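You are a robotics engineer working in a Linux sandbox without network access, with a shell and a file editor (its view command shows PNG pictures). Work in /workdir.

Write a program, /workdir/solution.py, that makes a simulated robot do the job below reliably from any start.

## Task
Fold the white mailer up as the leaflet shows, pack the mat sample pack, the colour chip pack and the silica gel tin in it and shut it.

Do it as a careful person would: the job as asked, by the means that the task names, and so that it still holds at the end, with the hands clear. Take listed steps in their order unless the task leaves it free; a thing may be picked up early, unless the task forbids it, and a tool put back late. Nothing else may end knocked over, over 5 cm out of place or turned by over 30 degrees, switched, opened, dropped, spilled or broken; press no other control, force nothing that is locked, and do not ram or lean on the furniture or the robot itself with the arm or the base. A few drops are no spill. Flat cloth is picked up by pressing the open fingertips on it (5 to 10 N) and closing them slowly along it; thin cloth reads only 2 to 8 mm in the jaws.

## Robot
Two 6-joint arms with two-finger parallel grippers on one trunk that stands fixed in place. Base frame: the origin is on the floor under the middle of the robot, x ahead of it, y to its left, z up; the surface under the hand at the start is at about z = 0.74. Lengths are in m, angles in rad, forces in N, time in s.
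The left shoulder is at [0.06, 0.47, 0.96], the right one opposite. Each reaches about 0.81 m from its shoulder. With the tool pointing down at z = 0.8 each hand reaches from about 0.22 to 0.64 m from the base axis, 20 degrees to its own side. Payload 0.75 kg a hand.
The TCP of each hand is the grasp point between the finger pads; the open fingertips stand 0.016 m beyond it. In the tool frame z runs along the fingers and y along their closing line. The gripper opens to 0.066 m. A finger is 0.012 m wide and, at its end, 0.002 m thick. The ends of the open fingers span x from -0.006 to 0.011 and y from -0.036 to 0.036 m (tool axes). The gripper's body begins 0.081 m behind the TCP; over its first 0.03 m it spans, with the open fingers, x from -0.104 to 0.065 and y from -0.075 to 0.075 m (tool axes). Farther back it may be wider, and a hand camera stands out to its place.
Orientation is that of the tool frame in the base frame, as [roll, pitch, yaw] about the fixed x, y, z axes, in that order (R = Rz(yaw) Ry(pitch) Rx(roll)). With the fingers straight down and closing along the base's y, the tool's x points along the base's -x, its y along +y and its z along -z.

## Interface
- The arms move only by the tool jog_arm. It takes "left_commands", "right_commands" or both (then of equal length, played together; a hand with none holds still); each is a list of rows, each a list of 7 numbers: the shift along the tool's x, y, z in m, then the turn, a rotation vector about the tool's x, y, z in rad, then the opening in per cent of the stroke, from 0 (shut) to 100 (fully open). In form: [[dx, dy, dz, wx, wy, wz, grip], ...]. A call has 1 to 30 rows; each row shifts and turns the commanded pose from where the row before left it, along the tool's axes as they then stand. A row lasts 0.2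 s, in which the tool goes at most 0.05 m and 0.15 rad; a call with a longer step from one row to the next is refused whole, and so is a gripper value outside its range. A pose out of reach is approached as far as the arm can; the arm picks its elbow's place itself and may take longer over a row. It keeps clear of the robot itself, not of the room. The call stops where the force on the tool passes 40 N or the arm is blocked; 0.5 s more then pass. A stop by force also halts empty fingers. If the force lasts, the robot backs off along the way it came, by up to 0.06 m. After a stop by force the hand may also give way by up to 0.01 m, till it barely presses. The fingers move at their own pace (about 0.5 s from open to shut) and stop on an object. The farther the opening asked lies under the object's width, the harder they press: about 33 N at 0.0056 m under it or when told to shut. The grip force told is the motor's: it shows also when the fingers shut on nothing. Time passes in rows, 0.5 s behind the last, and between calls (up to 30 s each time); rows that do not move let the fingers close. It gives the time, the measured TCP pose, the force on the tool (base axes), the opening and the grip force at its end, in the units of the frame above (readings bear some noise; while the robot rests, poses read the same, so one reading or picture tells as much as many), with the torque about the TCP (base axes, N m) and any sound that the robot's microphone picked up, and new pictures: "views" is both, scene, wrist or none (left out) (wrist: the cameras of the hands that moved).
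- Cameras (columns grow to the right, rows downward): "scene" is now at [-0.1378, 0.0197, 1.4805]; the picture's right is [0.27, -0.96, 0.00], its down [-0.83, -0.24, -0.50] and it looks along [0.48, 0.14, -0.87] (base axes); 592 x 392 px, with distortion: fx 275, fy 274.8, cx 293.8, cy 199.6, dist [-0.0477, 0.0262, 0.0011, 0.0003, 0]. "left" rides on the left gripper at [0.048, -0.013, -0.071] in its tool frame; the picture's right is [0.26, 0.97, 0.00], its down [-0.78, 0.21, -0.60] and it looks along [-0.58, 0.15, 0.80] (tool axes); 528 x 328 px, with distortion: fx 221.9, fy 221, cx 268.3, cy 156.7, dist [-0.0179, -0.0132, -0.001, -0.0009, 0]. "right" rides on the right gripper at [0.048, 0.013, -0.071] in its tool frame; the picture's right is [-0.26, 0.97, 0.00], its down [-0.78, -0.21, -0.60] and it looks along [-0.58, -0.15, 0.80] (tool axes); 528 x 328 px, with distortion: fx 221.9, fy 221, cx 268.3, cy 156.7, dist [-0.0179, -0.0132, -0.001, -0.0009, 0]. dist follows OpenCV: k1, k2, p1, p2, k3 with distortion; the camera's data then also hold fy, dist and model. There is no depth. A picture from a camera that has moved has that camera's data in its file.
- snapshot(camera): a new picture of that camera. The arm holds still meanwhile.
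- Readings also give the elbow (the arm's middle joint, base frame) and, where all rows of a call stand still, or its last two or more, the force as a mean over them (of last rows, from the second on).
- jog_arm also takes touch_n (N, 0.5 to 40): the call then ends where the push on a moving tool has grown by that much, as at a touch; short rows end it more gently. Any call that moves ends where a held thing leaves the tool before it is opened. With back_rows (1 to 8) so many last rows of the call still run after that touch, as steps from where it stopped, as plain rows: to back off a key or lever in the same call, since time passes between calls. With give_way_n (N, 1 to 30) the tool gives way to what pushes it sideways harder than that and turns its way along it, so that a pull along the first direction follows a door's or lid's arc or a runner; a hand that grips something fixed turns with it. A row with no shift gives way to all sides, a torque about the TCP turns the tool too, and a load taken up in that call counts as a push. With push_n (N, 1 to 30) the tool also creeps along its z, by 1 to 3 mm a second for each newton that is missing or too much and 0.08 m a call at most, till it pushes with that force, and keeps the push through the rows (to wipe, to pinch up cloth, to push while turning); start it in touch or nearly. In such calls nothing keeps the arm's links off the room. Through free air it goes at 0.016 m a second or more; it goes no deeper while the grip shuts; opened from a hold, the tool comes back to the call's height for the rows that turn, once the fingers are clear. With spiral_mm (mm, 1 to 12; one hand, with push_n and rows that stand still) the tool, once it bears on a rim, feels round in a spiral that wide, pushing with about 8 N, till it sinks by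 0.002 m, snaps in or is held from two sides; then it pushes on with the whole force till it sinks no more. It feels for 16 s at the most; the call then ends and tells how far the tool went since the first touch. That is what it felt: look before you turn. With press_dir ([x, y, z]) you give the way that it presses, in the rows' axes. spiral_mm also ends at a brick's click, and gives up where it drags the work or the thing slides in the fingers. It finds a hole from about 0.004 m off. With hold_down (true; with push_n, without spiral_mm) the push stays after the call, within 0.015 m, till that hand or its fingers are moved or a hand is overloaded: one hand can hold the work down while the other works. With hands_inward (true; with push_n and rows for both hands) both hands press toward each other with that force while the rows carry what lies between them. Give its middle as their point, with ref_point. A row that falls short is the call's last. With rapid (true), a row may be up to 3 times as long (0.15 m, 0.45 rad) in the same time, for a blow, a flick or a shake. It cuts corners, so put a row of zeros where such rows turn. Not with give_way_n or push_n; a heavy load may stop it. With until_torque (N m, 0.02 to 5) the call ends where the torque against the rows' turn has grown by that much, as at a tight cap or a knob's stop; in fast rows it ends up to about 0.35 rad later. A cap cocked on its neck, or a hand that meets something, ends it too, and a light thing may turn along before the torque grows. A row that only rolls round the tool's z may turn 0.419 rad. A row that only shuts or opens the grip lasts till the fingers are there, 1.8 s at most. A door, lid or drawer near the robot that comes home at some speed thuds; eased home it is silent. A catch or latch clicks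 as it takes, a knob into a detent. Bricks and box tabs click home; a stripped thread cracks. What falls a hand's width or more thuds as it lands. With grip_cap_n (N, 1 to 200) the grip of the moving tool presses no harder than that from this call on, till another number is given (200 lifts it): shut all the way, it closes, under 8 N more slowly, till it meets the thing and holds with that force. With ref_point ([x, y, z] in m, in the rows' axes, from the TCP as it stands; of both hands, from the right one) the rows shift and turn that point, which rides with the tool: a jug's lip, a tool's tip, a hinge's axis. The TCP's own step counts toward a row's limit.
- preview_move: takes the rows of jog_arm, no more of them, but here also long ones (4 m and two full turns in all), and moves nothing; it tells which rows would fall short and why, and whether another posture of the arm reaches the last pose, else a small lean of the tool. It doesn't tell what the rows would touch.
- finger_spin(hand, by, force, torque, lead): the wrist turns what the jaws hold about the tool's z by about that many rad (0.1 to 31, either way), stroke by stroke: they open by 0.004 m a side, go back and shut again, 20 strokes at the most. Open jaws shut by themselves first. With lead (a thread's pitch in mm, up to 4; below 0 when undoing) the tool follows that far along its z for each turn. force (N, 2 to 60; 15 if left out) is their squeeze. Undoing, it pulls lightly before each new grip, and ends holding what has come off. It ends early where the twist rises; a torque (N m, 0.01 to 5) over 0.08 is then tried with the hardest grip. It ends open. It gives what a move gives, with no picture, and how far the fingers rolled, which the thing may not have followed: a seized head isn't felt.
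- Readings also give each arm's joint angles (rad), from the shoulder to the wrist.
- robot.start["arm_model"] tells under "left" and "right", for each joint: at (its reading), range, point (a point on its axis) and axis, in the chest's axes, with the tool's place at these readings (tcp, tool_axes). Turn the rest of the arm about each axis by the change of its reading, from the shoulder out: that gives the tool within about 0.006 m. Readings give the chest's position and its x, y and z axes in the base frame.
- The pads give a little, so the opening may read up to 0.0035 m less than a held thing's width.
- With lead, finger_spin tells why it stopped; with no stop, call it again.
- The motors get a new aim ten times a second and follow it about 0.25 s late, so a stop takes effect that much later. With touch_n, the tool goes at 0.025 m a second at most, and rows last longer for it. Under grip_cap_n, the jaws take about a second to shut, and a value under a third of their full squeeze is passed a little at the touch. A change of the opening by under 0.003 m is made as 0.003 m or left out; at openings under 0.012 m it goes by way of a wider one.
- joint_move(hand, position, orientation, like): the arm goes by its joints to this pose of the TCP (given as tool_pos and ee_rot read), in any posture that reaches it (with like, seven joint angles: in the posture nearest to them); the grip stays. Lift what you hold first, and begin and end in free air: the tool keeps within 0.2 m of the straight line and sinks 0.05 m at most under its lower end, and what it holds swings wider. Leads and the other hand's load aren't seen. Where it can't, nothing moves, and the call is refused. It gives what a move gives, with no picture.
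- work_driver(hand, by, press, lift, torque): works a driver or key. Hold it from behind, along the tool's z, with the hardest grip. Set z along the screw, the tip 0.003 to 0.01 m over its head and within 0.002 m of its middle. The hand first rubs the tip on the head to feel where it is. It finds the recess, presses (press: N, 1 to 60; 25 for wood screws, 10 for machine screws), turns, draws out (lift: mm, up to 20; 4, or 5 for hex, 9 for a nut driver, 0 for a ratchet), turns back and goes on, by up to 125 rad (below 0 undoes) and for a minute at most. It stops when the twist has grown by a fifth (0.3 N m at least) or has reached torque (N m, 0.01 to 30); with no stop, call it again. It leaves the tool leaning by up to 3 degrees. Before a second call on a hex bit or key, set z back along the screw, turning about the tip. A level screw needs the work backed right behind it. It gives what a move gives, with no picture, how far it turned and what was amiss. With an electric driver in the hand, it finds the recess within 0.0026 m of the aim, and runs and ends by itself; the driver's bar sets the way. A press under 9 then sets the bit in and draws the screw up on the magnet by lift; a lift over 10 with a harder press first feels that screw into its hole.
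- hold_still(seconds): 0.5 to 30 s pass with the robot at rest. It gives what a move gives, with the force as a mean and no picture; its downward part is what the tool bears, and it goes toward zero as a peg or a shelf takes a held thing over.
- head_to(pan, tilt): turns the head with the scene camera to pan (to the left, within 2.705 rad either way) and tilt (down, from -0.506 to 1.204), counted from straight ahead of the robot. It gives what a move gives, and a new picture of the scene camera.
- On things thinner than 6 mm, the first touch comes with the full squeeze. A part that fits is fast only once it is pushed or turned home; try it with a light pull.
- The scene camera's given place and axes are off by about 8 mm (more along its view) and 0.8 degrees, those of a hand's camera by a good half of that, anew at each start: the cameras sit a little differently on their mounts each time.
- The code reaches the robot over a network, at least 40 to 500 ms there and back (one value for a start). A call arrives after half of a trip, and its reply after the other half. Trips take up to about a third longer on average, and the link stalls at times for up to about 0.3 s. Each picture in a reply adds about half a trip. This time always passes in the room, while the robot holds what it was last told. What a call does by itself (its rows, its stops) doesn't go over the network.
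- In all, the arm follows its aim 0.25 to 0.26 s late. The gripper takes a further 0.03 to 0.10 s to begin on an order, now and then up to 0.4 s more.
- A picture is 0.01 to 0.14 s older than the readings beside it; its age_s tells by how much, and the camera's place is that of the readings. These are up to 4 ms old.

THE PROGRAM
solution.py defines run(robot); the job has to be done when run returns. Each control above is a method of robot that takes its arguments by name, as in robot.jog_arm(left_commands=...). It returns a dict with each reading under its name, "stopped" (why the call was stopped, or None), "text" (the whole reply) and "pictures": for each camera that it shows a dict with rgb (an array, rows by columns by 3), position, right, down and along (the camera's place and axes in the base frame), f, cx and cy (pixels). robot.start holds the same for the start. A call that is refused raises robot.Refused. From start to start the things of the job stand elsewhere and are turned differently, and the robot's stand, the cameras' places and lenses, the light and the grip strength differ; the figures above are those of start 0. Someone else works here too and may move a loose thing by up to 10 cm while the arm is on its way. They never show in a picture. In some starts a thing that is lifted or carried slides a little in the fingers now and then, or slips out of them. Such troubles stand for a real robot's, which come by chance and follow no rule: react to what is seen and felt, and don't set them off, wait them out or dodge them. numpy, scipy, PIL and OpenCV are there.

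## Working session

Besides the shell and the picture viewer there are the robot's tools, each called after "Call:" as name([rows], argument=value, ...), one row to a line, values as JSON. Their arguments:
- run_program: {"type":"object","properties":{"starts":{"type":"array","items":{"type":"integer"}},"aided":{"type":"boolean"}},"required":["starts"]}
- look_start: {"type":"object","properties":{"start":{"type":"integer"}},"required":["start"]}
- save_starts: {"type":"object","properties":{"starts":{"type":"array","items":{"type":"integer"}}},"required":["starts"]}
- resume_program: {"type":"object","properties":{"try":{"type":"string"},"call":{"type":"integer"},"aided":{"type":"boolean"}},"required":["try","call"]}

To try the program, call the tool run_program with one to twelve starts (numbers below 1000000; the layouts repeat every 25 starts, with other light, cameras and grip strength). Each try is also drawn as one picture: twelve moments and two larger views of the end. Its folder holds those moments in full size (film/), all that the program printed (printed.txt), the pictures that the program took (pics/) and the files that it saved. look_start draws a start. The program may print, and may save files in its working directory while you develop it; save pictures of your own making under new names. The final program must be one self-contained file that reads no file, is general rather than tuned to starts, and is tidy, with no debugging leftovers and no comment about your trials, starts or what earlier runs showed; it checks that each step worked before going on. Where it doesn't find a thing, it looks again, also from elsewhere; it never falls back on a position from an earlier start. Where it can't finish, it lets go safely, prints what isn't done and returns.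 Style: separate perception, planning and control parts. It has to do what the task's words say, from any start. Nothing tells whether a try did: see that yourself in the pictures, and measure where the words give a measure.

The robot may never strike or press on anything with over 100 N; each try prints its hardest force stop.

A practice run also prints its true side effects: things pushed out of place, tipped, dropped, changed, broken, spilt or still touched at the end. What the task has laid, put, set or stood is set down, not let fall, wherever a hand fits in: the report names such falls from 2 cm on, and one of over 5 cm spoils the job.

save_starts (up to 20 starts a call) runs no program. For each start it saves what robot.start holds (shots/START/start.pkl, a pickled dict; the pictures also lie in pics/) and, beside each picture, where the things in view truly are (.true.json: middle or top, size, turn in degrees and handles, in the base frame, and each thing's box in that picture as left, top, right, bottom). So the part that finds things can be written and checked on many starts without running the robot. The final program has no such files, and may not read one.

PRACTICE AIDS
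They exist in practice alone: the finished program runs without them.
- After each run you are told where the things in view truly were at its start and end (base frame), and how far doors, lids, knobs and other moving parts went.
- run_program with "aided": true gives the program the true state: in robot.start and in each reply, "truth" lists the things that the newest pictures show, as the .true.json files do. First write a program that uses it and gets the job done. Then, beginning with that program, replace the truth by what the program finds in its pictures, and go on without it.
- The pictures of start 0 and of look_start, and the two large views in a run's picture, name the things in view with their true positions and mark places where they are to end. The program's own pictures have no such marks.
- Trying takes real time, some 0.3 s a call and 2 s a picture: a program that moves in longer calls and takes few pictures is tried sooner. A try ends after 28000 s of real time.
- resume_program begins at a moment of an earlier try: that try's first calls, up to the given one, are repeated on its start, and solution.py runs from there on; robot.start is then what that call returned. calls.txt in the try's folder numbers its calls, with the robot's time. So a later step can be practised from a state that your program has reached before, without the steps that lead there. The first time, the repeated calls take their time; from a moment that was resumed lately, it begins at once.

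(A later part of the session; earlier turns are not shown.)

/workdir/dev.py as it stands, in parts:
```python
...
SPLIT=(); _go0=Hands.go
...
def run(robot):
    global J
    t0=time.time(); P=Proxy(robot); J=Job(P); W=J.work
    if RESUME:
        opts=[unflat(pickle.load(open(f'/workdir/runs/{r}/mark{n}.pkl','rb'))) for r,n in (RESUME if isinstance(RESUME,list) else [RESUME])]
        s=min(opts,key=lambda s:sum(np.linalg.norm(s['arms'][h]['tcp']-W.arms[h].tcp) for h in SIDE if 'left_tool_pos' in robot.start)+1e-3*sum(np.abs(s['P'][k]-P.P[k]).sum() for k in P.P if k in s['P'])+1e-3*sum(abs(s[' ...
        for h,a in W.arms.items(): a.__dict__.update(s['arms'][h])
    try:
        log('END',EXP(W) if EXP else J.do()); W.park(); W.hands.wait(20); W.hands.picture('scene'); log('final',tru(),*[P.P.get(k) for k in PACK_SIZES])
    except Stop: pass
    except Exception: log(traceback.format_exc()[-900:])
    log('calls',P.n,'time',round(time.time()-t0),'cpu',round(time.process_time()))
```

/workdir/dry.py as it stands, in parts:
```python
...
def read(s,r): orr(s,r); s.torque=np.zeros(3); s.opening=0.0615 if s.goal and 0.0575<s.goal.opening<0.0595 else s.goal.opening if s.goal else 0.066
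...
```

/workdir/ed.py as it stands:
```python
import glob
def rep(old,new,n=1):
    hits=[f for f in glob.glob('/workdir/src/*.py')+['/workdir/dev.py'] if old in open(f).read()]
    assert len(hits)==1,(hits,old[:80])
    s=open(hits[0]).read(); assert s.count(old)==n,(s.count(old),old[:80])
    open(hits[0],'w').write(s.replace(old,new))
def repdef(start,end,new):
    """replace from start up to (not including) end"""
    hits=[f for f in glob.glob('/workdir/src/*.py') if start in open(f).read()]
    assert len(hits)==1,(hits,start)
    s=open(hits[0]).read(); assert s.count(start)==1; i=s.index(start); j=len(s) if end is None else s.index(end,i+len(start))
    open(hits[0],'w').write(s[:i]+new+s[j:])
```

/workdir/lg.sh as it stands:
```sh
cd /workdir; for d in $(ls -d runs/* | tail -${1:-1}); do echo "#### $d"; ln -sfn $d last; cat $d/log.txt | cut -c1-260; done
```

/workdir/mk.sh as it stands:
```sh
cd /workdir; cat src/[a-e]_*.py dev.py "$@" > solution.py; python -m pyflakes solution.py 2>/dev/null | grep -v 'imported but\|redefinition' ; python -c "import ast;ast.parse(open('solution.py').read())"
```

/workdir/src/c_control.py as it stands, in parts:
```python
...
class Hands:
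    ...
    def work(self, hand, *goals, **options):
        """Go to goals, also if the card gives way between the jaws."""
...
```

```bash
cd /workdir; awk '/^def pinch_up/,/^def swing_lid/' src/e_job.py; awk '/^class Job/,0' src/e_job.py
```

```text
def pinch_up(work, hand, name, place, azimuth, tilt, squeeze):
    """Start a fold: one finger bears on the card, the other grips the flap's edge and tilts it up.

    The jaws are kept from closing so far that the first finger could wedge itself into the crease.
    """
    arm, hands, panel = work.arms[hand], work.hands, PANELS[name]
    edge = np.max(panel.outline @ panel.outward[:2])
    span, narrow = (edge - panel.outward[:2] @ place) * MM, (edge - panel.outward @ panel.pivot - 0.9) * MM
    work.park(OTHER[hand])
    for look in (True, False):
        foot, upright = work.box.at([*place, CARD]), work.box.tool(azimuth, 90)
        outward = work.box.axes @ panel.outward
        landing = pinching(foot + UP * 2.7 * MM, outward, upright, -5.0, STROKE)
        if look:
            work.travel(hand, landing.but(UP * 0.06), landing, pinching(foot, outward, upright, tilt, span))
            hands.go(hand, landing.but(UP * 0.06))
            work.sight(hand)
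    hands.go(hand, landing.but(UP * 0.03), landing.but(UP * 0.005), pace=0.008)
    hands.settle(hand)
    hands.go(hand, landing.but(-UP * 1.5 * MM), pace=0.004)
    work.bear_down(31.0, hand)
    pressed = arm.goal
    for slant in np.arange(-4.4, 1.5, 0.5):
        hands.go(hand, pressed.but(-UP * np.radians(slant + 5) * STROKE / 2,
                                   axes=pinching(foot, outward, upright, slant, STROKE).axes))
        if arm.torque @ np.cross(outward, UP) < -0.35:
            break
    foot = foot + arm.pose[0] - pinching(foot, outward, upright, slant, STROKE).tip
    push = pressed.push - 2.5 * outward
    shut = pinching(foot, outward, upright, slant, span).but(opening=narrow, push=push)
    hands.go(hand, shut, shut, shut, grip_cap_n=squeeze)
    gripped = arm.opening
    foot = foot + arm.pose[0] - pinching(foot, outward, upright, slant, gripped).tip
    if narrow + 0.5 * MM < gripped < STROKE - 0.6 * MM:
        with suppress(Trouble):
            hands.go(hand, *[pinching(foot, outward, upright, angle, gripped).but(opening=narrow, push=push)
                             for angle in spaced(slant, tilt, 3)], pace=0.008)
            hands.wait(15)
    widening = arm.goal.axes[:, 1] * finger_toward(arm.goal.axes, outward) * (STROKE - arm.opening) / 2
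    opened = arm.goal.but(tip=arm.pose[0] + widening, push=-UP * 3, opening=STROKE)
    hands.go(hand, opened, grip_cap_n=200)
    clear = opened.but(-0.012 * opened.axes[:, 2], push=np.zeros(3))
    hands.go(hand, clear, clear.but(UP * 0.06), pace=0.012)
    work.survey(work.box.folded({name: 0.47 * tilt}), work.box)


def reach(work, stroke):
    way_in = stroke.way_in()
    work.travel(stroke.hand, *way_in, *stroke.goals)
    work.hands.go(stroke.hand, *way_in[:-1], pace=0.01)
    work.hands.settle(stroke.hand, 1.5 * MM)
    work.hands.go(stroke.hand, way_in[-1], pace=0.008)


def overbend(work, stroke, seconds, leave):
    """Bend a crease well past its place and hold it there, so that it springs back to near its place."""
    work.hands.go(stroke.hand, *stroke.goals, pace=0.008)
    work.hands.wait(seconds)
    back = stroke.way_back()
    work.hands.go(stroke.hand, *back, *[back[-1].but(work.box.axes @ shift * MM) for shift in leave], pace=0.015)
    work.box = work.box.folded({stroke.crease: resting(stroke.folds[-1])})


def prop_back(work):
    """Rock the blank by its front flap, slip a finger under the lid, and raise the back wall part way."""
    box = work.box
    work.park('right')
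    work.hold('left', (-45, -100), box.tool(0, 62, -90), 8)
    stroke = back_stroke(box, max(9, box.folds['back'] - 4), 86)
    reach(work, stroke)
    work.release('left')
    work.hold('left', (-30, -15), box.tool(30, 70, 90), 20)
    overbend(work, stroke, 10, [(90, 5, 0), (90, 5, 60)])
    work.release('left')
    work.survey(box.folded({'back': 44, 'lid': box.folds['lid'] + 7}), box)


def stood_up(box, wall):
    return box.folded({wall: 89, wall + ' ear+': -18, wall + ' ear-': -18})


def raise_front(work):
    """Scoop the front wall half way up, which may shift the blank; from there, overbend it."""
    box, scoop = work.box, work.box.folds['front'] < 35
    work.park('right')
    work.hold('left', (-22, 22) if scoop else (-55, 31), box.tool(0, 55, 0), 26 if scoop else 21)
    stroke = (front_stroke(box, box.folds['front'], 95, 28) if scoop
              else front_stroke(box, min(box.folds['front'] - 5, 70), OVERBENT, 45))
    reach(work, stroke)
    overbend(work, stroke, 3 if scoop else 20, [(0, -5, 60)])
    work.release('left')
    work.survey(work.box if scoop else stood_up(box, 'front'), box)
    work.note_wall('front')


def raise_back(work):
    """Raise the back wall by the lid; once it stands, overbend it."""
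    box, low = work.box, work.box.folds['back'] < 62
    work.park('right')
    work.hold('left', (-145, -25), box.tool(15, 52, -45), 31)
    stroke = back_stroke(box, box.folds['back'] - 4, 148) if low else back_press(box, box.folds['back'] - 4)
    reach(work, stroke)
    overbend(work, stroke, 3 if low else 20, [(90, 10, 0), (90, 10, 50)] if low else [(5, 15, 0), (70, 15, 20)])
    work.release('left')
    work.survey(box.folded({'back': 75, 'lid': box.folds['lid'] + 7}) if low else stood_up(box, 'back'), box)
    work.note_wall('back')


def hold_for_side(work, s):
    """Hold the base down with the open fingers of the far hand, astride the other side's wall."""
    work.park(HAND_AT[s])
    work.hold(HAND_AT[-s], (-93 * s, 3), sided(work.box, -s, 180, 93, -90, 13), 22, STROKE)


def turn_ears_in(work, s, walls):
    box, holder = work.box, HAND_AT[-s]
    if work.locked:
        hold_for_side(work, s)
    else:
        work.park(HAND_AT[s])
        work.hold(holder, (-45 * s, 0), sided(box, s, 30, 80, 90), 20)
    for wall in walls:
        stroke = ear_stroke(work.box, wall, s)
        reach(work, stroke)
        overbend(work, stroke, 15, [(50 * s, 0, 30), (60 * s, 0, 80)])
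    work.release(holder, height=0.1)
    work.survey(work.box.folded({wall: box.folds[wall] - 7 for wall in ('front', 'back')}), box)


def square_walls(work, walls):
    """Nudge the front and back walls upright, so that a side wall will pass over their ears."""
    box = work.box
    hold_for_side(work, 1)
    for wall in walls:
        stroke, leave = {'front': (front_stroke(box, box.folds['front'] - 6, 93, 68), [(0, -15, 0), (0, -15, 60)]),
                         'back': (back_stroke(box, box.folds['back'] - 6, 90), [(0, 25, 0), (90, 25, 0), (90, 25, 50)])
                         }[wall]
        reach(work, stroke)
        work.hands.go('right', *[goal.but(push=0.4 * goal.push) for goal in stroke.goals], pace=0.008)
        work.hands.wait(3)
        work.hands.go('right', *[stroke.goals[-1].but(box.axes @ shift * MM, push=np.zeros(3)) for shift in leave],
                      pace=0.01)
    work.release('left', height=0.1)
    work.survey(box.folded(dict.fromkeys(walls, 88)), box)


def raise_side(work, s):
    box = work.box
    hold_for_side(work, s)
    stroke = raising_stroke(box, s)
    reach(work, stroke)
    overbend(work, stroke, 10, [(25 * s, 0, 5), (40 * s, 0, 40)])
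    work.release(HAND_AT[-s], height=0.1)
    work.survey(box.folded(dict(zip(side_names(s), (50, 2, 19)))), box)


def roll_side(work, s):
    """Roll a raised side wall over, squeeze it flat, and draw it down until its tabs click into their slots."""
    box, hand, hands = work.box, HAND_AT[s], work.hands
    arm, clicks = work.arms[hand], hands.clicks
    hold_for_side(work, s)
    flat = Goal(box.at([94 * s, 0, 23]), sided(box, s, 180, 93, -90, 12), 0.0)
    if box.folds['top' + MARK[s]] + box.folds['inner' + MARK[s]] < 130:
        stroke = rolling_stroke(box, s)
        reach(work, stroke)
        hands.go(hand, *stroke.goals, pace=0.006)
    else:
        work.approach(hand, [flat.but(-back * flat.axes[:, 2], opening=0.06) for back in (0.08, 0.055, 0)])
    hands.go(HAND_AT[-s], work.arms[HAND_AT[-s]].goal.but(push=-UP * 7))
    hands.work(hand, flat.but(-0.003 * s * box.axes[:, 0], opening=0.027), flat, grip_cap_n=33)
    flat = flat.but(tip=arm.pose[0])
    for squeeze in (15, 11, 8):
        if hands.clicks == clicks and 5 * MM < arm.opening < 14 * MM and arm.pose[0][2] > flat.tip[2] - 8 * MM:
            hands.work(hand, flat.but(push=-UP * 20), flat.but(push=-UP * 36), grip_cap_n=squeeze)
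    eased = flat.but(tip=arm.pose[0])
    loose = eased.but(opening=0.03 if hands.clicks > clicks else STROKE)
    hands.work(hand, eased, loose, grip_cap_n=200)
    hands.go(hand, loose.but(-0.07 * loose.axes[:, 2]), pace=0.012)
    if hands.clicks > clicks:
        work.locked.add(s)
        path = pressing(box.at([94 * s, 0, 65]), sided(box, s, 180, 85, -90, 12))
        hands.go(hand, path[0], path[0], path[0], path[1], pace=0.01)
        hands.settle(hand)
        hands.go(hand, path[2], pace=0.005)
        work.bear_down(30.0, hand)
        work.release(hand)
    work.release(HAND_AT[-s], height=0.1)
    shapes = [box.folded(dict(zip(side_names(s), folds))) for folds in ((88, 72, 105), (70, 50, 50))] + [box]
    work.survey(*([box.folded({'back': 89})] if s in work.locked else shapes))


# ------------------------------------------------------------------------------ the lid

def swing_lid(work, held, free, seconds):
class Job:
    """Chooses each step by what was seen after the one before, so that a step that failed is done again."""

    TRIES = 8

    def __init__(self, robot):
        self.work, self.tries = Workplace(robot), Counter()
        self.failed = False

    def steps(self):
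        """What is still to do, in order: a name for each step, and what does it."""
        work = self.work
        if work.lost:
            yield 'find the mailer again', work.survey
        if not work.calibrated:
            yield 'calibrate the arms', partial(work.calibrate, 3)
        for name in PACK_SIZES:
            if name not in work.packs and name not in work.packed:
                yield f'find the {name}', partial(recover, work, name) if work.loading else partial(work.seek_pack, name)
        yield from self.arranging()
        if work.calibrated < 2:
            yield 'calibrate the arms at the bench', partial(work.calibrate, 5)
        yield from self.folding()
        yield from self.packing()
        yield from self.shutting()

    def leeway(self):
        """How far the mailer may stand from its place, and by how many degrees it may be turned."""
        work, folds = self.work, self.work.box.folds
        if folds['outer+'] + folds['outer-'] > 15 and not work.locked:
            return np.inf, np.inf
        if self.tries[PLACING] == 0 and self.failed:
            return 0.007, 3
        if folds['lid'] < -28 and any(abs(pack.y) < 0.3 for pack in work.packs.values()):
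            return 0.06, 12
        return (0.011, 4) if self.tries[PLACING] < 2 and work.calibrated > 1 and folds['front'] < 30 else (0.02, 7)

    def arranging(self):
        work, bench = self.work, bench_for(self.work.box, self.work.bounds)
        astray = np.any(np.greater(work.box.away_from(bench), self.leeway()))
        if astray or work.box.folds['front'] < 30:
            area = work_area(slide_poses(work.box, bench, work.bounds))
            for pack in sorted(work.packs.values(), key=lambda pack: -abs(pack.y)):
                if pack.gap(area) < 0.008:
                    yield f'set aside the {pack.name}', partial(set_aside, work, pack.name, area)
        if astray:
            yield PLACING, partial(shift_by_wall, work, bench, *work.locked) if work.locked else partial(slide, work, bench)

    def folding(self):
        work, folds = self.work, self.work.box.folds
        for s in (-1, 1):
            if folds['outer' + MARK[s]] < 15 and folds['inner' + MARK[s]] < 9:
                yield f'start the {HAND_AT[s]} inner wall', partial(
                    pinch_up, work, HAND_AT[s], 'inner' + MARK[s], (163 * s, 0), 90, 34, 7.5)
        if folds['front'] < STARTED:
            yield 'start the front wall', partial(pinch_up, work, 'right', 'front', (75, -49.5), 180, 31, 9)
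        if folds['back'] < 24:
            yield 'prop the back wall', partial(prop_back, work)
        for wall, step in (('front', raise_front), ('back', raise_back)):
            if wall not in work.upright and (folds[wall] < 75 or self.tries[f'raise the {wall} wall'] < 4):
                yield f'raise the {wall} wall', partial(step, work)
        for s in (-1, 1):
            walls = [wall for wall in ('front', 'back') if folds[f'{wall} ear{MARK[s]}'] < 68]
            if walls and folds['outer' + MARK[s]] < 15:
                yield f'turn the {HAND_AT[s]} ears in', partial(turn_ears_in, work, s, walls)
        walls = [wall for wall in ('front', 'back') if folds[wall] < 85]
        for s in (1, -1):
            if folds['outer' + MARK[s]] < 30:
                yield f'raise the {HAND_AT[s]} side wall', partial(raise_side, work, s)
            if walls and not work.locked and self.tries['square the walls'] < 2 + self.tries['lock the right side wall']:
                yield 'square the walls', partial(square_walls, work, walls)
            if s not in work.locked:
                yield f'lock the {HAND_AT[s]} side wall', partial(roll_side, work, s)

    def packing(self):
        work = self.work
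        for name in PACK_SIZES:
            if name not in work.packed:
                if work.box.folds['lid'] > -28:
                    yield 'bend the lid back', partial(swing_lid, work, -66, -38, 20)
                yield f'pack the {name}', partial(put_in, work, name)

    def shutting(self):
        work, folds = self.work, self.work.box.folds
        if folds['lid'] < -15:
            yield 'set the lid upright', partial(swing_lid, work, 14, 0, 10)
        if folds['lid'] < 20 or (folds['lid'] < 60 and min(folds['wing+'], folds['wing-']) < 70):
            yield 'turn the wings in', partial(turn_wings_in, work)
        if folds['lid'] < 72 and folds['tuck'] < 35:
            yield 'bend the tuck flap', partial(bend_tuck, work)
        if folds['lid'] < 72:
            yield 'shut the lid', partial(shut_lid, work)
        if not self.tries['press the lid home'] or folds['lid'] < 86:
            yield 'press the lid home', partial(press_lid, work)

    def attempt(self, name, step):
        """Do a step. If it breaks off, get the hands clear and see how things stand."""
        self.tries[name] += 1
        if not name.startswith(('find', 'set aside', PLACING)):
            self.failed, self.tries[PLACING] = False, 0
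        try:
            step()
            if name.startswith('find'):
                self.tries[name] = 0
        except Trouble as trouble:
            print(f'Could not {name}: {trouble}.')
            self.work.let_go()
            self.work.lost = self.work.calibrated > 0
            self.failed = not isinstance(trouble, Slip)

    def do(self):
        """Work until all is done or a step has failed too often. Gives the name of that step, or None."""
        for name, step in iter(lambda: next(self.steps(), None), None):
            if self.tries[name] >= self.TRIES:
                return name
            self.attempt(name, step)
        return None


def run(robot):
    job = Job(robot)
    undone = job.do()
    with suppress(Trouble):
        job.work.park()
    print(f'Not done: could not {undone}, nor the steps after it.' if undone else 'The mailer is packed and shut.')
```

```bash
cd /workdir; grep -n "lock\|square\|raise . side\|raise right\|raise left" runs/093_start2/log.txt runs/093_start6/log.txt runs/093_start3/log.txt runs/093_start1/log.txt runs/093_start8/log.txt runs/093_start9/log.txt| cut -c10-230
cat > exp.py <<'E'
RESUME=[('093_start2',658),('093_start6',475),('093_start3',545)]; STEPS=1; TRACE=('lock',); SPLIT=('roll_side',); ONLY=('outer','top','inner','front','back')
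E
sh mk.sh exp.py
```

```text
start2/log.txt:31:539 raise right side wall 38s:  [420,-6,-88,t0] B=70 BE+=86 BE-=82 F=79 FE+=81 FE-=78 i+=17 i-=16 o+=50 w+=4 | d(-4,4,0)  740/1007
start2/log.txt:32:565 square walls 37s:  [421,-6,-87,t0] B=88 BE+=86 BE-=82 F=86 FE+=82 FE-=78 i+=17 i-=16 o+=48 w+=4 | d(-5,4,-1)  714/1073
start2/log.txt:35:597 lock right side wall 44s:  [421,-7,-88,t0] B=88 BE-=81 F=88 FE-=78 i-=16 w+=4 | d(-6,4,0)  596/963
start2/log.txt:36:634 raise left side wall 35s:  [421,-7,-88,t0] B=88 BE-=81 F=88 FE-=84 i-=19 o-=50 w+=4 | d(-6,4,0)  537/911
start2/log.txt:38:658 lock left side wall 52s:  [418,-17,-85,t0] B=88 BE-=84 F=88 FE-=84 i-=61 o-=51 t-=41 w+=4 | d(-5,4,0) BE-:79 416/730
start2/log.txt:40:690 lock left side wall 45s:  [424,-26,-83,t0] B=88 BE-=85 F=91 FE-=87 i-=65 o-=52 t-=41 w+=4 | d(-3,5,-0) t-:56 i-:54 418/814
start2/log.txt:42:742 lock left side wall 34s:  [430,-3,-91,t0] B=91 BE-=87 F=91 FE-=87 i-=70 o-=52 t-=32 w+=4 | d(-4,3,0) w+:-3 BE-:81 t-:50 i-:54 491/849
start2/log.txt:44:771 lock left side wall 40s:  [434,-9,-89,t0] B=91 BE-=87 F=91 FE-=87 i-=69 o-=52 t-=32 w+=4 | d(-4,2,-0) w+:-3 t-:52 i-:52 450/805
start2/log.txt:45:stop before lock the left side wall 804
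start6/log.txt:18:421 raise right side wall 31s:  [404,0,-91,t0] B=73 BE+=86 BE-=82 F=78 FE+=84 FE-=78 i+=18 i-=16 lid=4 o+=50 w+=7 | d(9,2,0)  656/946
start6/log.txt:19:445 square walls 32s:  [404,0,-90,t0] B=88 BE+=86 BE-=82 F=87 FE+=84 FE-=78 i+=18 i-=16 lid=4 o+=50 w+=7 | d(9,2,-1)  728/1079
start6/log.txt:22:475 lock right side wall 61s:  [399,4,-93,t0] B=80 BE+=86 BE-=82 F=85 FE+=84 FE-=78 i+=71 i-=16 lid=4 o+=52 t+=36 w+=8 | d(9,2,-0)  581/807
start6/log.txt:23:506 square walls 29s:  [399,4,-93,t0] B=89 BE+=86 BE-=82 F=85 FE+=84 FE-=78 i+=71 i-=16 lid=4 o+=51 t+=36 w+=8 | d(10,3,-0)  654/911
start6/log.txt:24:529 lock right side wall 51s:  [395,11,-95,t0] B=87 BE+=86 BE-=81 F=87 FE+=84 FE-=78 i+=71 i-=16 lid=4 o+=52 t+=32 w+=8 | d(9,1,-1) i+:64 610/795
start6/log.txt:26:560 lock right side wall 46s:  [393,17,-98,t0] B=86 BE+=86 BE-=81 F=87 FE+=84 FE-=78 i+=72 i-=16 lid=4 o+=52 t+=33 w+=8 | d(10,1,-0)  593/804
start6/log.txt:29:591 lock right side wall 19s:  [394,17,-98,t0] B=86 BE+=86 BE-=81 F=85 FE+=84 FE-=78 i+=72 i-=16 lid=4 o+=52 t+=29 w+=8 | d(9,1,-0) 
start6/log.txt:31:stop before lock the right side wall 619
start3/log.txt:24:490 raise right side wall 31s:  [419,2,-91,t0] B=72 BE+=83 BE-=82 F=76 FE+=86 FE-=85 i+=19 i-=16 o+=51 w+=6 | d(0,-1,0)  709/945
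start3/log.txt:25:513 square walls 40s:  [419,3,-90,t0] B=88 BE+=84 BE-=82 F=86 FE+=86 FE-=85 i+=19 i-=16 o+=49 w+=6 | d(1,-1,-1)  649/1071
start3/log.txt:26:545 lock right side wall 46s:  [419,3,-90,t0] B=86 BE+=84 BE-=82 F=86 FE+=86 FE-=85 i+=59 i-=16 o+=52 t+=57 w+=6 | d(1,-0,-1)  559/867
start3/log.txt:30:573 lock right side wall 21s:  [429,12,-87,t0] B=85 BE+=83 BE-=82 F=86 FE+=86 FE-=85 i+=59 i-=16 o+=52 t+=39 w+=6 | d(-9,-9,-4) t+:61
start3/log.txt:34:601 lock right side wall 22s:  [431,10,-86,t0] B=88 BE+=85 BE-=82 F=85 FE+=86 FE-=85 i+=59 i-=16 o+=52 t+=48 w+=4 | d(-1,2,-1) BE+:80 i+:49
start3/log.txt:38:630 lock right side wall 36s:  [433,11,-86,t0] B=88 BE-=81 F=90 FE-=84 i-=16 w+=4 | d(2,0,-0)  663/1002
start3/log.txt:40:686 raise left side wall 29s:  [416,3,-90,t0] B=88 BE-=81 F=90 FE-=86 i-=18 o-=50 w+=4 | d(2,-1,-1)  546/988
start3/log.txt:41:710 lock left side wall 30s:  [415,1,-90,t0] B=88 BE-=85 F=90 FE-=86 i-=50 o-=52 t-=56 w+=4 | d(1,-1,-0) i-:44 448/855
start3/log.txt:44:737 lock left side wall 19s:  [420,-1,-92,t0] B=91 BE-=87 F=90 FE-=86 i-=50 o-=52 t-=56 w+=4 | d(-4,1,2) i-:44
start3/log.txt:48:765 lock left side wall 39s:  [429,-5,-93,t0] B=90 F=91 w+=4 | d(2,-2,-1) w+:-2 i-:93 499/979
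start1/log.txt:28:520 raise right side wall 30s:  [423,2,-91,t0] B=72 BE+=86 BE-=83 F=79 FE+=83 FE-=84 i+=18 i-=16 o+=51 w+=6 | d(-4,-3,-1)  666/918
start1/log.txt:29:546 square walls 50s:  [423,2,-91,t0] B=88 BE+=86 BE-=83 F=88 FE+=84 FE-=84 i+=18 i-=16 o+=49 w+=6 | d(-4,-3,-0)  722/1050
start1/log.txt:31:580 lock right side wall 39s:  [424,4,-92,t0] B=88 BE-=83 F=88 FE-=84 i-=16 w+=6 | d(-6,-3,-0) i+:93 595/914
start1/log.txt:32:614 raise left side wall 37s:  [424,4,-92,t0] B=88 BE-=83 F=88 FE-=85 i-=18 o-=50 w+=6 | d(-5,-3,-0) i+:93 560/926
start1/log.txt:34:637 lock left side wall 36s:  [424,3,-91,t0] B=89 F=89 w+=5 | d(-5,-4,-1) i+:93 469/861
start8/log.txt:26:465 raise right side wall 29s:  [414,0,-90,t0] B=73 BE+=83 BE-=80 F=80 FE+=82 FE-=82 i+=18 i-=15 o+=51 w+=6 | d(-0,-4,-0)  708/1024
start8/log.txt:27:489 square walls 50s:  [414,0,-90,t0] B=89 BE+=85 BE-=80 F=88 FE+=84 FE-=82 i+=18 i-=15 o+=49 w+=6 | d(-1,-4,-0) i+:13 634/1145
start8/log.txt:29:520 lock right side wall 41s:  [416,2,-90,t0] B=88 BE-=80 F=88 FE-=81 i-=15 w+=6 | d(-1,-4,-0) i+:93 581/1020
start8/log.txt:30:560 raise left side wall 38s:  [418,3,-90,t0] B=88 BE-=80 F=88 FE-=85 i-=18 o-=50 w+=6 | d(-1,-3,0) i+:93 508/1001
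start8/log.txt:32:583 lock left side wall 44s:  [420,1,-90,t0] B=89 F=89 w+=6 | d(1,-5,-0) i+:93 425/924
start9/log.txt:36:582 raise right side wall 34s:  [427,0,-92,t0] B=72 BE+=85 BE-=78 F=76 FE+=85 FE-=87 i+=19 i-=16 o+=50 w+=6 | d(-6,-0,0)  704/942
start9/log.txt:37:608 square walls 43s:  [428,-1,-92,t0] B=88 BE+=85 BE-=78 F=86 FE+=85 FE-=87 i+=19 i-=16 o+=49 w+=6 | d(-6,-0,-0)  688/1056
start9/log.txt:39:639 lock right side wall 36s:  [431,3,-92,t0] B=88 BE-=78 F=88 FE-=87 i-=16 w+=6 | d(-8,-0,-0) i+:93 636/983
start9/log.txt:40:674 raise left side wall 30s:  [432,3,-92,t0] B=88 BE-=78 F=88 FE-=87 i-=18 o-=50 w+=6 | d(-8,1,-0) i+:93 BE-:84 i-:13 571/1002
start9/log.txt:43:698 lock left side wall 33s:  [434,1,-91,t0] B=89 F=89 w+=5 | d(-6,-1,-1) i+:93 581/938
```

Call:
resume_program(try="093_start2", call=658, aided=true)

```text
start 2: the program ran to its end; ended at 1451 s after 55 calls; force stops 2, the hardest at 40 N; side effects: none; picture: runs/096_start2/film.png
truly, at the start (base frame, m): white mailer middle [0.324, -0.12, 0.741], turned -132.0 degrees; mat sample pack middle [0.402, -0.416, 0.748], turned 45.0 degrees; white mailer inside top [0.327, -0.123, 0.743], turned -132.0 degrees; colour chip pack middle [0.425, 0.288, 0.748], turned -54.0 degrees; silica gel tin middle [0.511, 0.147, 0.748], turned -39.0 degrees; white mailer left front ear middle [0.341, 0.022, 0.741], turned to -0.0 degrees (shut 90.0, open 0.0); white mailer left wall top middle [0.432, 0.002, 0.741], turned to 0.0 degrees (shut 90.0, open 0.0); white mailer left outer wall middle [0.41, -0.023, 0.741], turned to -0.0 degrees (shut 90.0, open 0.0); white mailer left inner wall middle [0.454, 0.027, 0.741], turned to 0.0 degrees (shut 90.0, open 0.0);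 white mailer front wall middle [0.262, -0.065, 0.741], turned to 0.0 degrees (shut 90.0, open 0.0); white mailer left back ear middle [0.463, -0.086, 0.741], turned to 0.0 degrees (shut 90.0, open 0.0); white mailer back wall middle [0.386, -0.175, 0.741], turned to -0.0 degrees (shut 90.0, open 0.0); white mailer right outer wall middle [0.238, -0.216, 0.741], turned to -0.0 degrees (shut 90.0, open 0.0); white mailer right back ear middle [0.307, -0.262, 0.741], turned to 0.0 degrees (shut 90.0, open 0.0); white mailer right wall top middle [0.216, -0.242, 0.741], turned to 0.0 degrees (shut 90.0, open 0.0); white mailer right front ear middle [0.185, -0.154, 0.741], turned to -0.0 degrees (shut 90.0, open 0.0)
truly, at the end (base frame, m): white mailer middle [0.348, 0.049, 0.794], turned -48.0 degrees; mat sample pack middle [0.402, -0.416, 0.748], turned 45.0 degrees; white mailer inside top [0.35, 0.05, 0.79], turned -48.0 degrees; colour chip pack middle [0.343, 0.37, 0.748], turned -4.0 degrees; silica gel tin middle [0.495, 0.365, 0.748], turned -3.0 degrees; white mailer left front ear middle [0.305, 0.14, 0.825], turned to 85.2 degrees (shut 90.0, open 0.0); white mailer left wall top middle [0.292, 0.186, 0.796], turned to -0.9 degrees (shut 90.0, open 0.0); white mailer left outer wall middle [0.287, 0.153, 0.795], turned to 49.7 degrees (shut 90.0, open 0.0); white mailer left inner wall middle [0.303, 0.217, 0.797], turned to 14.5 degrees (shut 90.0, open 0.0); white mailer front wall middle [0.369, 0.068, 0.848], turned to 88.7 degrees (shut 90.0, open 0.0); white mailer left lid wing middle [0.358, 0.204, 0.76], turned to 0.7 degrees (shut 90.0, open 0.0); white mailer right outer wall middle [0.437, -0.004, 0.795], turned to 89.5 degrees (shut 90.0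, open 0.0); white mailer lid middle [0.431, 0.123, 0.76], turned to 21.4 degrees (shut 90.0, open 0.0); white mailer tuck flap middle [0.485, 0.171, 0.788], turned to -0.1 degrees (shut 90.0, open 0.0); white mailer right lid wing middle [0.504, 0.041, 0.761], turned to 2.8 degrees (shut 90.0, open 0.0)
truly, parts that move: white mailer left front ear turns from 90 (shut) to 0 (open) degrees: -0 at the start, -18.6 to 131.3 on the way, 85.2 at the end; white mailer left wall top turns from 90 (shut) to 0 (open) degrees: 0 at the start, -5 to 8 on the way, -0.9 at the end; white mailer left outer wall turns from 90 (shut) to 0 (open) degrees: -0 at the start, -0.2 to 90.2 on the way, 49.7 at the end; white mailer left inner wall turns from 90 (shut) to 0 (open) degrees: 0 at the start, 0 to 35.7 on the way, 14.5 at the end; white mailer front wall turns from 90 (shut) to 0 (open) degrees: 0 at the start, 0 to 143 on the way, 88.7 at the end; white mailer left back ear turns from 90 (shut) to 0 (open) degrees: 0 at the start, -27.8 to 137.7 on the way, 84.2 at the end; white mailer back wall turns from 90 (shut) to 0 (open) degrees: -0 at the start, -0.4 to 148.1 on the way, 87.6 at the end; white mailer right outer wall turns from 90 (shut) to 0 (open) degrees: -0 at the start, -0.2 to 90.3 on the way, 89.5 at the end
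Could not raise the front wall: the mailer cannot be made out.
```

```bash
cd /workdir; sh lg.sh 1
```

```text
#### runs/096_start2
   MOVED 663 white  [421.  -7. 741. -88.   0.] -> [419. -16. 813. -92.  53.]
   MOVED 666 white  [419. -16. 813. -92.  53.] -> [427. -16. 817. -87.  57.]
   MOVED 672 white  [427. -16. 817. -87.  57.] -> [461. -18. 820. -65.  61.]
   MOVED 676 white  [461. -18. 820. -65.  61.] -> [356.  56. 803. -48.  97.]
   MOVED 677 white  [356.  56. 803. -48.  97.] -> [348.  49. 794. -48.  88.]
   TROUBLE 705 the mailer cannot be made out raise_front:2128 survey:1750 l e[2 1 0] F[-1 0 0] o66.0 gNone r e[-1 1 1] F[0 -1 1] o65.6 gNone [348,49,-48,t88] B=88 BE-=84 F=89 FE-=85 i-=14 lid=21 o-=50 w+=3
658 raise front wall 109s:  [348,49,-48,t88] B=88 BE-=84 F=89 FE-=85 i-=14 lid=21 o-=50 w+=3 | d(67,-52,-40) lid:2 17/647 23/756 75/877
stop before find the mailer again 713
calls 713 time 109 cpu 56
```

```bash
cd /workdir; python - <<'E'
from ed import *
rep("""            if wall not in work.upright and (folds[wall] < 75 or self.tries[f'raise the {wall} wall'] < 4):
""","""            weak = folds[wall] < 75 or self.tries[f'raise the {wall} wall'] < 4
            if weak and wall not in work.upright and max(folds[f'{wall} ear{mark}'] for mark in '+-') < 45:
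""")
s=open('dev.py').read().replace("k.startswith(('square','press'))","k.startswith(('square','press','raise the front','raise the back'))"); open('dev.py','w').write(s)
E
sh mk.sh exp.py
```

```text
(no output)
```

Call:
resume_program(try="093_start2", call=658, aided=true)

```text
start 2: the program ran to its end; ended at 1387 s after 62 calls; force stops 0; side effects: none; picture: runs/097_start2/film.png
truly, at the start (base frame, m): white mailer middle [0.324, -0.12, 0.741], turned -132.0 degrees; mat sample pack middle [0.402, -0.416, 0.748], turned 45.0 degrees; white mailer inside top [0.327, -0.123, 0.743], turned -132.0 degrees; colour chip pack middle [0.425, 0.288, 0.748], turned -54.0 degrees; silica gel tin middle [0.511, 0.147, 0.748], turned -39.0 degrees; white mailer left front ear middle [0.341, 0.022, 0.741], turned to -0.0 degrees (shut 90.0, open 0.0); white mailer left wall top middle [0.432, 0.002, 0.741], turned to 0.0 degrees (shut 90.0, open 0.0); white mailer left outer wall middle [0.41, -0.023, 0.741], turned to -0.0 degrees (shut 90.0, open 0.0); white mailer left inner wall middle [0.454, 0.027, 0.741], turned to 0.0 degrees (shut 90.0, open 0.0); white mailer front wall middle [0.262, -0.065, 0.741], turned to 0.0 degrees (shut 90.0, open 0.0); white mailer left back ear middle [0.463, -0.086, 0.741], turned to 0.0 degrees (shut 90.0, open 0.0); white mailer back wall middle [0.386, -0.175, 0.741], turned to -0.0 degrees (shut 90.0, open 0.0); white mailer right outer wall middle [0.238, -0.216, 0.741], turned to -0.0 degrees (shut 90.0, open 0.0); white mailer right back ear middle [0.307, -0.262, 0.741], turned to 0.0 degrees (shut 90.0, open 0.0); white mailer right wall top middle [0.216, -0.242, 0.741], turned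 to 0.0 degrees (shut 90.0, open 0.0); white mailer right front ear middle [0.185, -0.154, 0.741], turned to -0.0 degrees (shut 90.0, open 0.0)
truly, at the end (base frame, m): white mailer middle [0.42, -0.006, 0.741], turned -87.0 degrees; mat sample pack middle [0.402, -0.416, 0.748], turned 45.0 degrees; white mailer inside top [0.424, -0.006, 0.743], turned -87.0 degrees; colour chip pack middle [0.343, 0.37, 0.748], turned -4.0 degrees; silica gel tin middle [0.495, 0.365, 0.748], turned -3.0 degrees; white mailer left wall top middle [0.415, 0.089, 0.803], turned to 88.0 degrees (shut 90.0, open 0.0); white mailer right wall top middle [0.425, -0.101, 0.803], turned to 84.9 degrees (shut 90.0, open 0.0); white mailer right front ear middle [0.395, -0.103, 0.771], turned to 89.4 degrees (shut 90.0, open 0.0); white mailer left lid wing middle [0.468, 0.106, 0.854], turned to 0.1 degrees (shut 90.0, open 0.0); white mailer front wall middle [0.367, -0.009, 0.772], turned to 89.2 degrees (shut 90.0, open 0.0); white mailer left inner wall middle [0.415, 0.085, 0.773], turned to 91.5 degrees (shut 90.0, open 0.0); white mailer left outer wall middle [0.415, 0.092, 0.772], turned to 89.5 degrees (shut 90.0, open 0.0); white mailer right inner wall middle [0.425, -0.097, 0.773], turned to 94.4 degrees (shut 90.0, open 0.0); white mailer right outer wall middle [0.425, -0.105, 0.772], turned to 89.6 degrees (shut 90.0, open 0.0); white mailer right lid wing middle [0.478, -0.112, 0.854], turned to 3.8 degrees (shut 90.0, open 0.0); white mailer tuck flap middle [0.475, -0.003, 0.931], turned to -0.0 degrees (shut 90.0, open 0.0)
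truly, parts that move: white mailer left front ear turns from 90 (shut) to 0 (open) degrees: -0 at the start, -0 to 90.1 on the way, 89.4 at the end; white mailer left wall top turns from 90 (shut) to 0 (open) degrees: 0 at the start, 0 to 96.6 on the way, 88 at the end; white mailer left outer wall turns from 90 (shut) to 0 (open) degrees: -0 at the start, -0 to 90.4 on the way, 89.5 at the end; white mailer left inner wall turns from 90 (shut) to 0 (open) degrees: 0 at the start, 0 to 110.7 on the way, 91.5 at the end; white mailer front wall turns from 90 (shut) to 0 (open) degrees: 0 at the start, 0 to 89.2 on the way, 89.2 at the end; white mailer left back ear turns from 90 (shut) to 0 (open) degrees: 0 at the start, 0 to 90.1 on the way, 89.7 at the end; white mailer back wall turns from 90 (shut) to 0 (open) degrees: -0 at the start, -0 to 89.2 on the way, 89.2 at the end; white mailer right outer wall turns from 90 (shut) to 0 (open) degrees: -0 at the start, -0 to 89.6 on the way, 89.6 at the end
```

```bash
cd /workdir; sh lg.sh 1
```

```text
#### runs/097_start2
    - 668 [-170   -4   53] p [0 0 0] l e[-1 -1 -1] F[-2 -2 1] o12.5 g0.1 r e[0 0 0] F[1 0 16] o65.6 g0.1 [421,-7,-88,t0] B=88 BE-=85 F=88 FE-=84 i-=19 o-=50
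    - 669 [-158   -5   61] p [0 0 0] l e[-1 0 -1] F[0 0 -3] o17.6 g0.0 r e[0 0 0] F[-1 -1 15] o65.6 g0.3 [421,-7,-88,t0] B=88 BE-=86 F=88 FE-=86 i-=19 o-=58
    - 670 [-145   -6   65] p [1 0 0] l e[0 0 0] F[-3 -1 2] o23.5 g0.5 r e[0 0 0] F[0 -1 15] o65.6 g0.4 [421,-7,-88,t0] B=88 BE-=87 F=88 FE-=86 i-=20 o-=64
    - 671 [-135   -5   69] p [1 0 0] l e[0 0 1] F[-3 -3 1] o23.5 g0.1 r e[0 0 0] F[-1 0 16] o65.6 g0.0 [421,-7,-88,t0] B=88 BE-=87 F=88 FE-=87 i-=20 o-=69
    - 672 [-126   -4   71] p [1 0 0] l e[1 -1 1] F[-4 -2 1] o20.5 g0.1 r e[0 0 0] F[0 0 16] o65.6 g0.4 [421,-7,-88,t0] B=88 BE-=88 F=88 FE-=88 i-=20 o-=76
    - 673 [-117   -3   73] p [ 2  0 -1] l e[2 -1 2] F[-2 -3 1] o20.5 g0.0 r e[0 0 0] F[0 0 17] o65.6 g0.0 [421,-7,-88,t0] B=88 BE-=89 F=88 FE-=89 i-=20 o-=83
    - 674 [-108   -3   73] p [ 2  0 -1] l e[1 -2 1] F[-3 -3 2] o20.5 g0.0 r e[0 0 0] F[0 0 16] o65.6 g0.1 [421,-7,-88,t0] B=88 BE-=89 F=88 FE-=89 i-=20 o-=89
    - 675 [-106   -2   72] p [ 4  0 -3] l e[3 -2 0] F[-3 -2 2] o20.2 g0.1 r e[0 0 0] F[0 0 16] o65.6 g0.0 [421,-7,-88,t0] B=88 BE-=90 F=88 FE-=90 i-=23 o-=90 t-=6
    - 676 [-104   -2   71] p [ 5  0 -5] l e[2 -2 1] F[-5 -3 4] o20.2 g0.2 r e[0 0 0] F[0 0 15] o65.6 g0.0 [421,-7,-88,t0] B=88 BE-=90 F=88 FE-=90 i-=26 o-=90 t-=9
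    - 677 [-102   -2   70] p [ 6  0 -7] l e[1 -2 1] F[-6 -2 5] o20.2 g0.1 r e[0 0 0] F[0 1 16] o65.6 g0.2 [421,-7,-88,t0] B=88 BE-=90 F=88 FE-=90 i-=29 o-=90 t-=12
    - 678 [-100   -2   69] p [  6   0 -10] l e[1 -2 1] F[-5 -2 5] o20.5 g0.0 r e[0 0 0] F[0 0 16] o65.6 g0.0 [421,-7,-88,t0] B=88 BE-=90 F=88 FE-=90 i-=33 o-=90 t-=15
    - 679 [-99  -2  68] p [  5   0 -11] l e[1 -2 2] F[-4 -1 8] o20.7 g0.3 r e[0 0 0] F[0 1 16] o65.6 g0.3 [421,-7,-88,t0] B=88 BE-=90 F=88 FE-=90 i-=34 o-=90 t-=19
    - 680 [-98  -2  67] p [  3   0 -12] l e[0 -2 2] F[-3 -2 8] o24.2 g1.4 r e[0 0 0] F[0 0 15] o65.6 g0.4 [421,-7,-88,t0] B=88 BE-=90 F=88 FE-=90 i-=34 o-=90 t-=26
    - 681 [-98  -1  65] p [  2   0 -12] l e[1 -2 1] F[-2 -3 8] o24.2 g1.8 r e[0 0 0] F[0 0 16] o65.6 g0.3 [421,-7,-88,t0] B=88 BE-=90 F=88 FE-=90 i-=34 o-=90 t-=37
    - 682 [-97  -1  63] p [  0   0 -12] l e[1 -2 0] F[-1 -4 6] o24.2 g1.4 r e[0 0 0] F[0 0 15] o65.6 g0.1 [421,-7,-88,t0] B=88 BE-=89 F=88 FE-=89 i-=34 o-=89 t-=51
    - 683 [-97  -1  62] p [ -2   0 -12] l e[-2 -2 -2] F[-2 -3 6] o24.2 g0.9 r e[0 0 0] F[0 1 15] o65.6 g0.0 [421,-7,-88,t0] B=88 BE-=89 F=88 FE-=89 i-=32 o-=85 t-=70
    - 684 [-96  -1  60] p [ -3   0 -12] l e[-4 -2 -3] F[-2 -4 6] o27.5 g1.2 r e[0 0 0] F[0 1 16] o65.6 g0.3 [421,-7,-88,t0] B=88 BE-=89 F=88 FE-=89 i-=30 o-=84 t-=82
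    - 685 [-96  -1  58] p [ -5   0 -11] l e[-5 -1 -2] F[-3 -5 5] o27.5 g1.1 r e[0 0 0] F[-1 0 14] o65.6 g0.2 [421,-7,-88,t0] B=88 BE-=89 F=88 FE-=89 i-=30 o-=84 t-=85
    - 686 [-96  -1  56] p [ -6   0 -10] l e[-5 -1 -1] F[-2 -5 10] o27.7 g1.5 r e[0 0 0] F[-1 1 14] o65.6 g0.4 [421,-7,-88,t0] B=88 BE-=89 F=88 FE-=89 i-=30 o-=84 t-=85
    - 687 [-96   0  55] p [-8  0 -9] l e[-3 1 2] F[-1 -6 10] o25.3 g2.3 r e[0 0 0] F[-1 0 15] o65.6 g0.1 [421,-7,-88,t0] B=88 BE-=89 F=88 FE-=89 i-=30 o-=84 t-=85
    - 688 [-94   0  51] p [-7  0 -7] l e[-4 4 4] F[-3 -5 11] o29.0 g1.8 r e[0 0 0] F[-1 0 16] o65.6 g0.0 [421,-7,-88,t0] B=88 BE-=89 F=88 FE-=89 i-=35 o-=84 t-=83
    - 689 [-92   0  47] p [-6  0 -5] l e[-3 6 6] F[-1 -4 10] o29.0 g2.1 r e[0 0 0] F[0 0 16] o65.6 g0.4 [421,-7,-88,t0] B=88 BE-=89 F=88 FE-=89 i-=48 o-=85 t-=78
    - 690 [-91   0  42] p [-5  0 -4] l e[-3 6 2] F[0 0 3] o29.0 g2.2 r e[0 0 0] F[0 0 17] o65.3 g0.0 [421,-7,-88,t0] B=88 BE-=89 F=88 FE-=89 i-=66 o-=88 t-=81
    - 691 [-90   1  38] p [-3  0 -2] l e[-3 4 2] F[-2 -1 2] o28.8 g1.0 r e[0 0 0] F[-1 0 17] o65.3 g0.1 [421,-7,-88,t0] B=88 BE-=89 F=88 FE-=89 i-=68 o-=88 t-=86
    - 692 [-90   0  33] p [-3  0 -2] l e[-3 3 0] F[-1 -2 2] o28.6 g0.9 r e[0 0 0] F[-1 0 16] o65.3 g0.0 [421,-7,-88,t0] B=88 BE-=89 F=88 FE-=89 i-=66 o-=89 t-=92
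    - 693 [-90   0  29] p [-3  0 -1] l e[-2 3 0] F[-1 -3 2] o28.6 g0.5 r e[0 0 0] F[0 1 16] o65.6 g0.1 [421,-7,-88,t0] B=88 BE-=89 F=88 FE-=89 i-=65 o-=89 t-=96
    - 694 [-90   0  25] p [-3  0 -1] l e[0 3 1] F[-2 -3 2] o28.6 g1.1 r e[0 0 0] F[-1 0 16] o65.6 g0.0 [421,-7,-88,t0] B=88 BE-=89 F=88 FE-=89 i-=65 o-=89 t-=96
   ! 699 heard: click, click
658 lock left side wall 47s:  [420,-6,-87,t0] B=89 F=89 w+=4 | d(-4,3,0)  483/857
stop before bend the lid back 720
calls 720 time 47 cpu 7
```

```bash
cd /workdir; sed -n 36,44p runs/093_start2/log.txt | cut -c1-250; sed -n 19,24p runs/093_start6/log.txt | cut -c1-250;  sed -n 25,30p runs/093_start3/log.txt | cut -c1-250; sed -n 476,506p runs/093_start6/calls.txt | cut -c1-200 | head -24
```

```text
634 raise left side wall 35s:  [421,-7,-88,t0] B=88 BE-=81 F=88 FE-=84 i-=19 o-=50 w+=4 | d(-6,4,0)  537/911
   MOVED 680 white  [419.  -8. 741. -88.   0.] -> [418. -17. 741. -85.   0.]
658 lock left side wall 52s:  [418,-17,-85,t0] B=88 BE-=84 F=88 FE-=84 i-=61 o-=51 t-=41 w+=4 | d(-5,4,0) BE-:79 416/730
   MOVED 712 white  [418. -17. 741. -85.   0.] -> [424. -26. 741. -83.   0.]
690 lock left side wall 45s:  [424,-26,-83,t0] B=88 BE-=85 F=91 FE-=87 i-=65 o-=52 t-=41 w+=4 | d(-3,5,-0) t-:56 i-:54 418/814
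722 slide mailer to its place 17s:  [422,-3,-91,t0] B=88 BE-=85 F=91 FE-=87 i-=64 o-=50 t-=41 w+=4 | d(-5,4,-0) BE-:80 t-:53 i-:54 512/891
742 lock left side wall 34s:  [430,-3,-91,t0] B=91 BE-=87 F=91 FE-=87 i-=70 o-=52 t-=32 w+=4 | d(-4,3,0) w+:-3 BE-:81 t-:50 i-:54 491/849
   MOVED 784 white  [424.  -5. 742. -90.   0.] -> [432.  -3. 741. -92.   0.]
771 lock left side wall 40s:  [434,-9,-89,t0] B=91 BE-=87 F=91 FE-=87 i-=69 o-=52 t-=32 w+=4 | d(-4,2,-0) w+:-3 t-:52 i-:52 450/805
445 square walls 32s:  [404,0,-90,t0] B=88 BE+=86 BE-=82 F=87 FE+=84 FE-=78 i+=18 i-=16 lid=4 o+=50 w+=7 | d(9,2,-1)  728/1079
   MOVED 495 white  [406.   4. 742. -92.   0.] -> [402. -11. 741. -91.   0.]
   MOVED 496 white  [402. -11. 741. -91.   0.] -> [399.   4. 741. -93.   0.]
475 lock right side wall 61s:  [399,4,-93,t0] B=80 BE+=86 BE-=82 F=85 FE+=84 FE-=78 i+=71 i-=16 lid=4 o+=52 t+=36 w+=8 | d(9,2,-0)  581/807
506 square walls 29s:  [399,4,-93,t0] B=89 BE+=86 BE-=82 F=85 FE+=84 FE-=78 i+=71 i-=16 lid=4 o+=51 t+=36 w+=8 | d(10,3,-0)  654/911
529 lock right side wall 51s:  [395,11,-95,t0] B=87 BE+=86 BE-=81 F=87 FE+=84 FE-=78 i+=71 i-=16 lid=4 o+=52 t+=32 w+=8 | d(9,1,-1) i+:64 610/795
513 square walls 40s:  [419,3,-90,t0] B=88 BE+=84 BE-=82 F=86 FE+=86 FE-=85 i+=19 i-=16 o+=49 w+=6 | d(1,-1,-1)  649/1071
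545 lock right side wall 46s:  [419,3,-90,t0] B=86 BE+=84 BE-=82 F=86 FE+=86 FE-=85 i+=59 i-=16 o+=52 t+=57 w+=6 | d(1,-0,-1)  559/867
   MOVED 585 white  [419.   2. 741. -93.   0.] -> [427.   6. 741. -87.   0.]
   ! 585 stopped in row 8 (right hand): the force on the tool passed its limit at 40 N (the readings are from after the stop); the commanded pose is now the measured one
   TROUBLE 585 a move ended early: stopped in row 8 (right hand): the force on the tool passed its limit at 40 N (the readings are from roll_side:2202 l e[-4 2 0] F[-1 -2 4] o65.5 g0.1 r e[0 0 0] F[-4 3 2] o40.6 g16.0 [427,6,-87,t0] B=86 BE+=88 BE-=8
573 lock right side wall 21s:  [429,12,-87,t0] B=85 BE+=83 BE-=82 F=86 FE+=86 FE-=85 i+=59 i-=16 o+=52 t+=39 w+=6 | d(-9,-9,-4) t+:61
476 1025.5 s joint_move
477 1028.3 s joint_move
478 1030.1 s jog_arm
479 1031.7 s jog_arm
480 1032.8 s jog_arm
481 1034.0 s jog_arm
482 1036.5 s joint_move
483 1039.3 s jog_arm
484 1040.4 s jog_arm
485 1047.1 s jog_arm
486 1050.0 s jog_arm
487 1051.4 s jog_arm
488 1052.6 s jog_arm
489 1053.8 s jog_arm
490 1055.7 s jog_arm
491 1058.0 s jog_arm
492 1059.8 s jog_arm
493 1061.6 s jog_arm
494 1064.4 s jog_arm
495 1065.9 s jog_arm
496 1067.7 s jog_arm
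497 1070.3 s jog_arm
498 1072.3 s joint_move
499 1072.4 s snapshot
```

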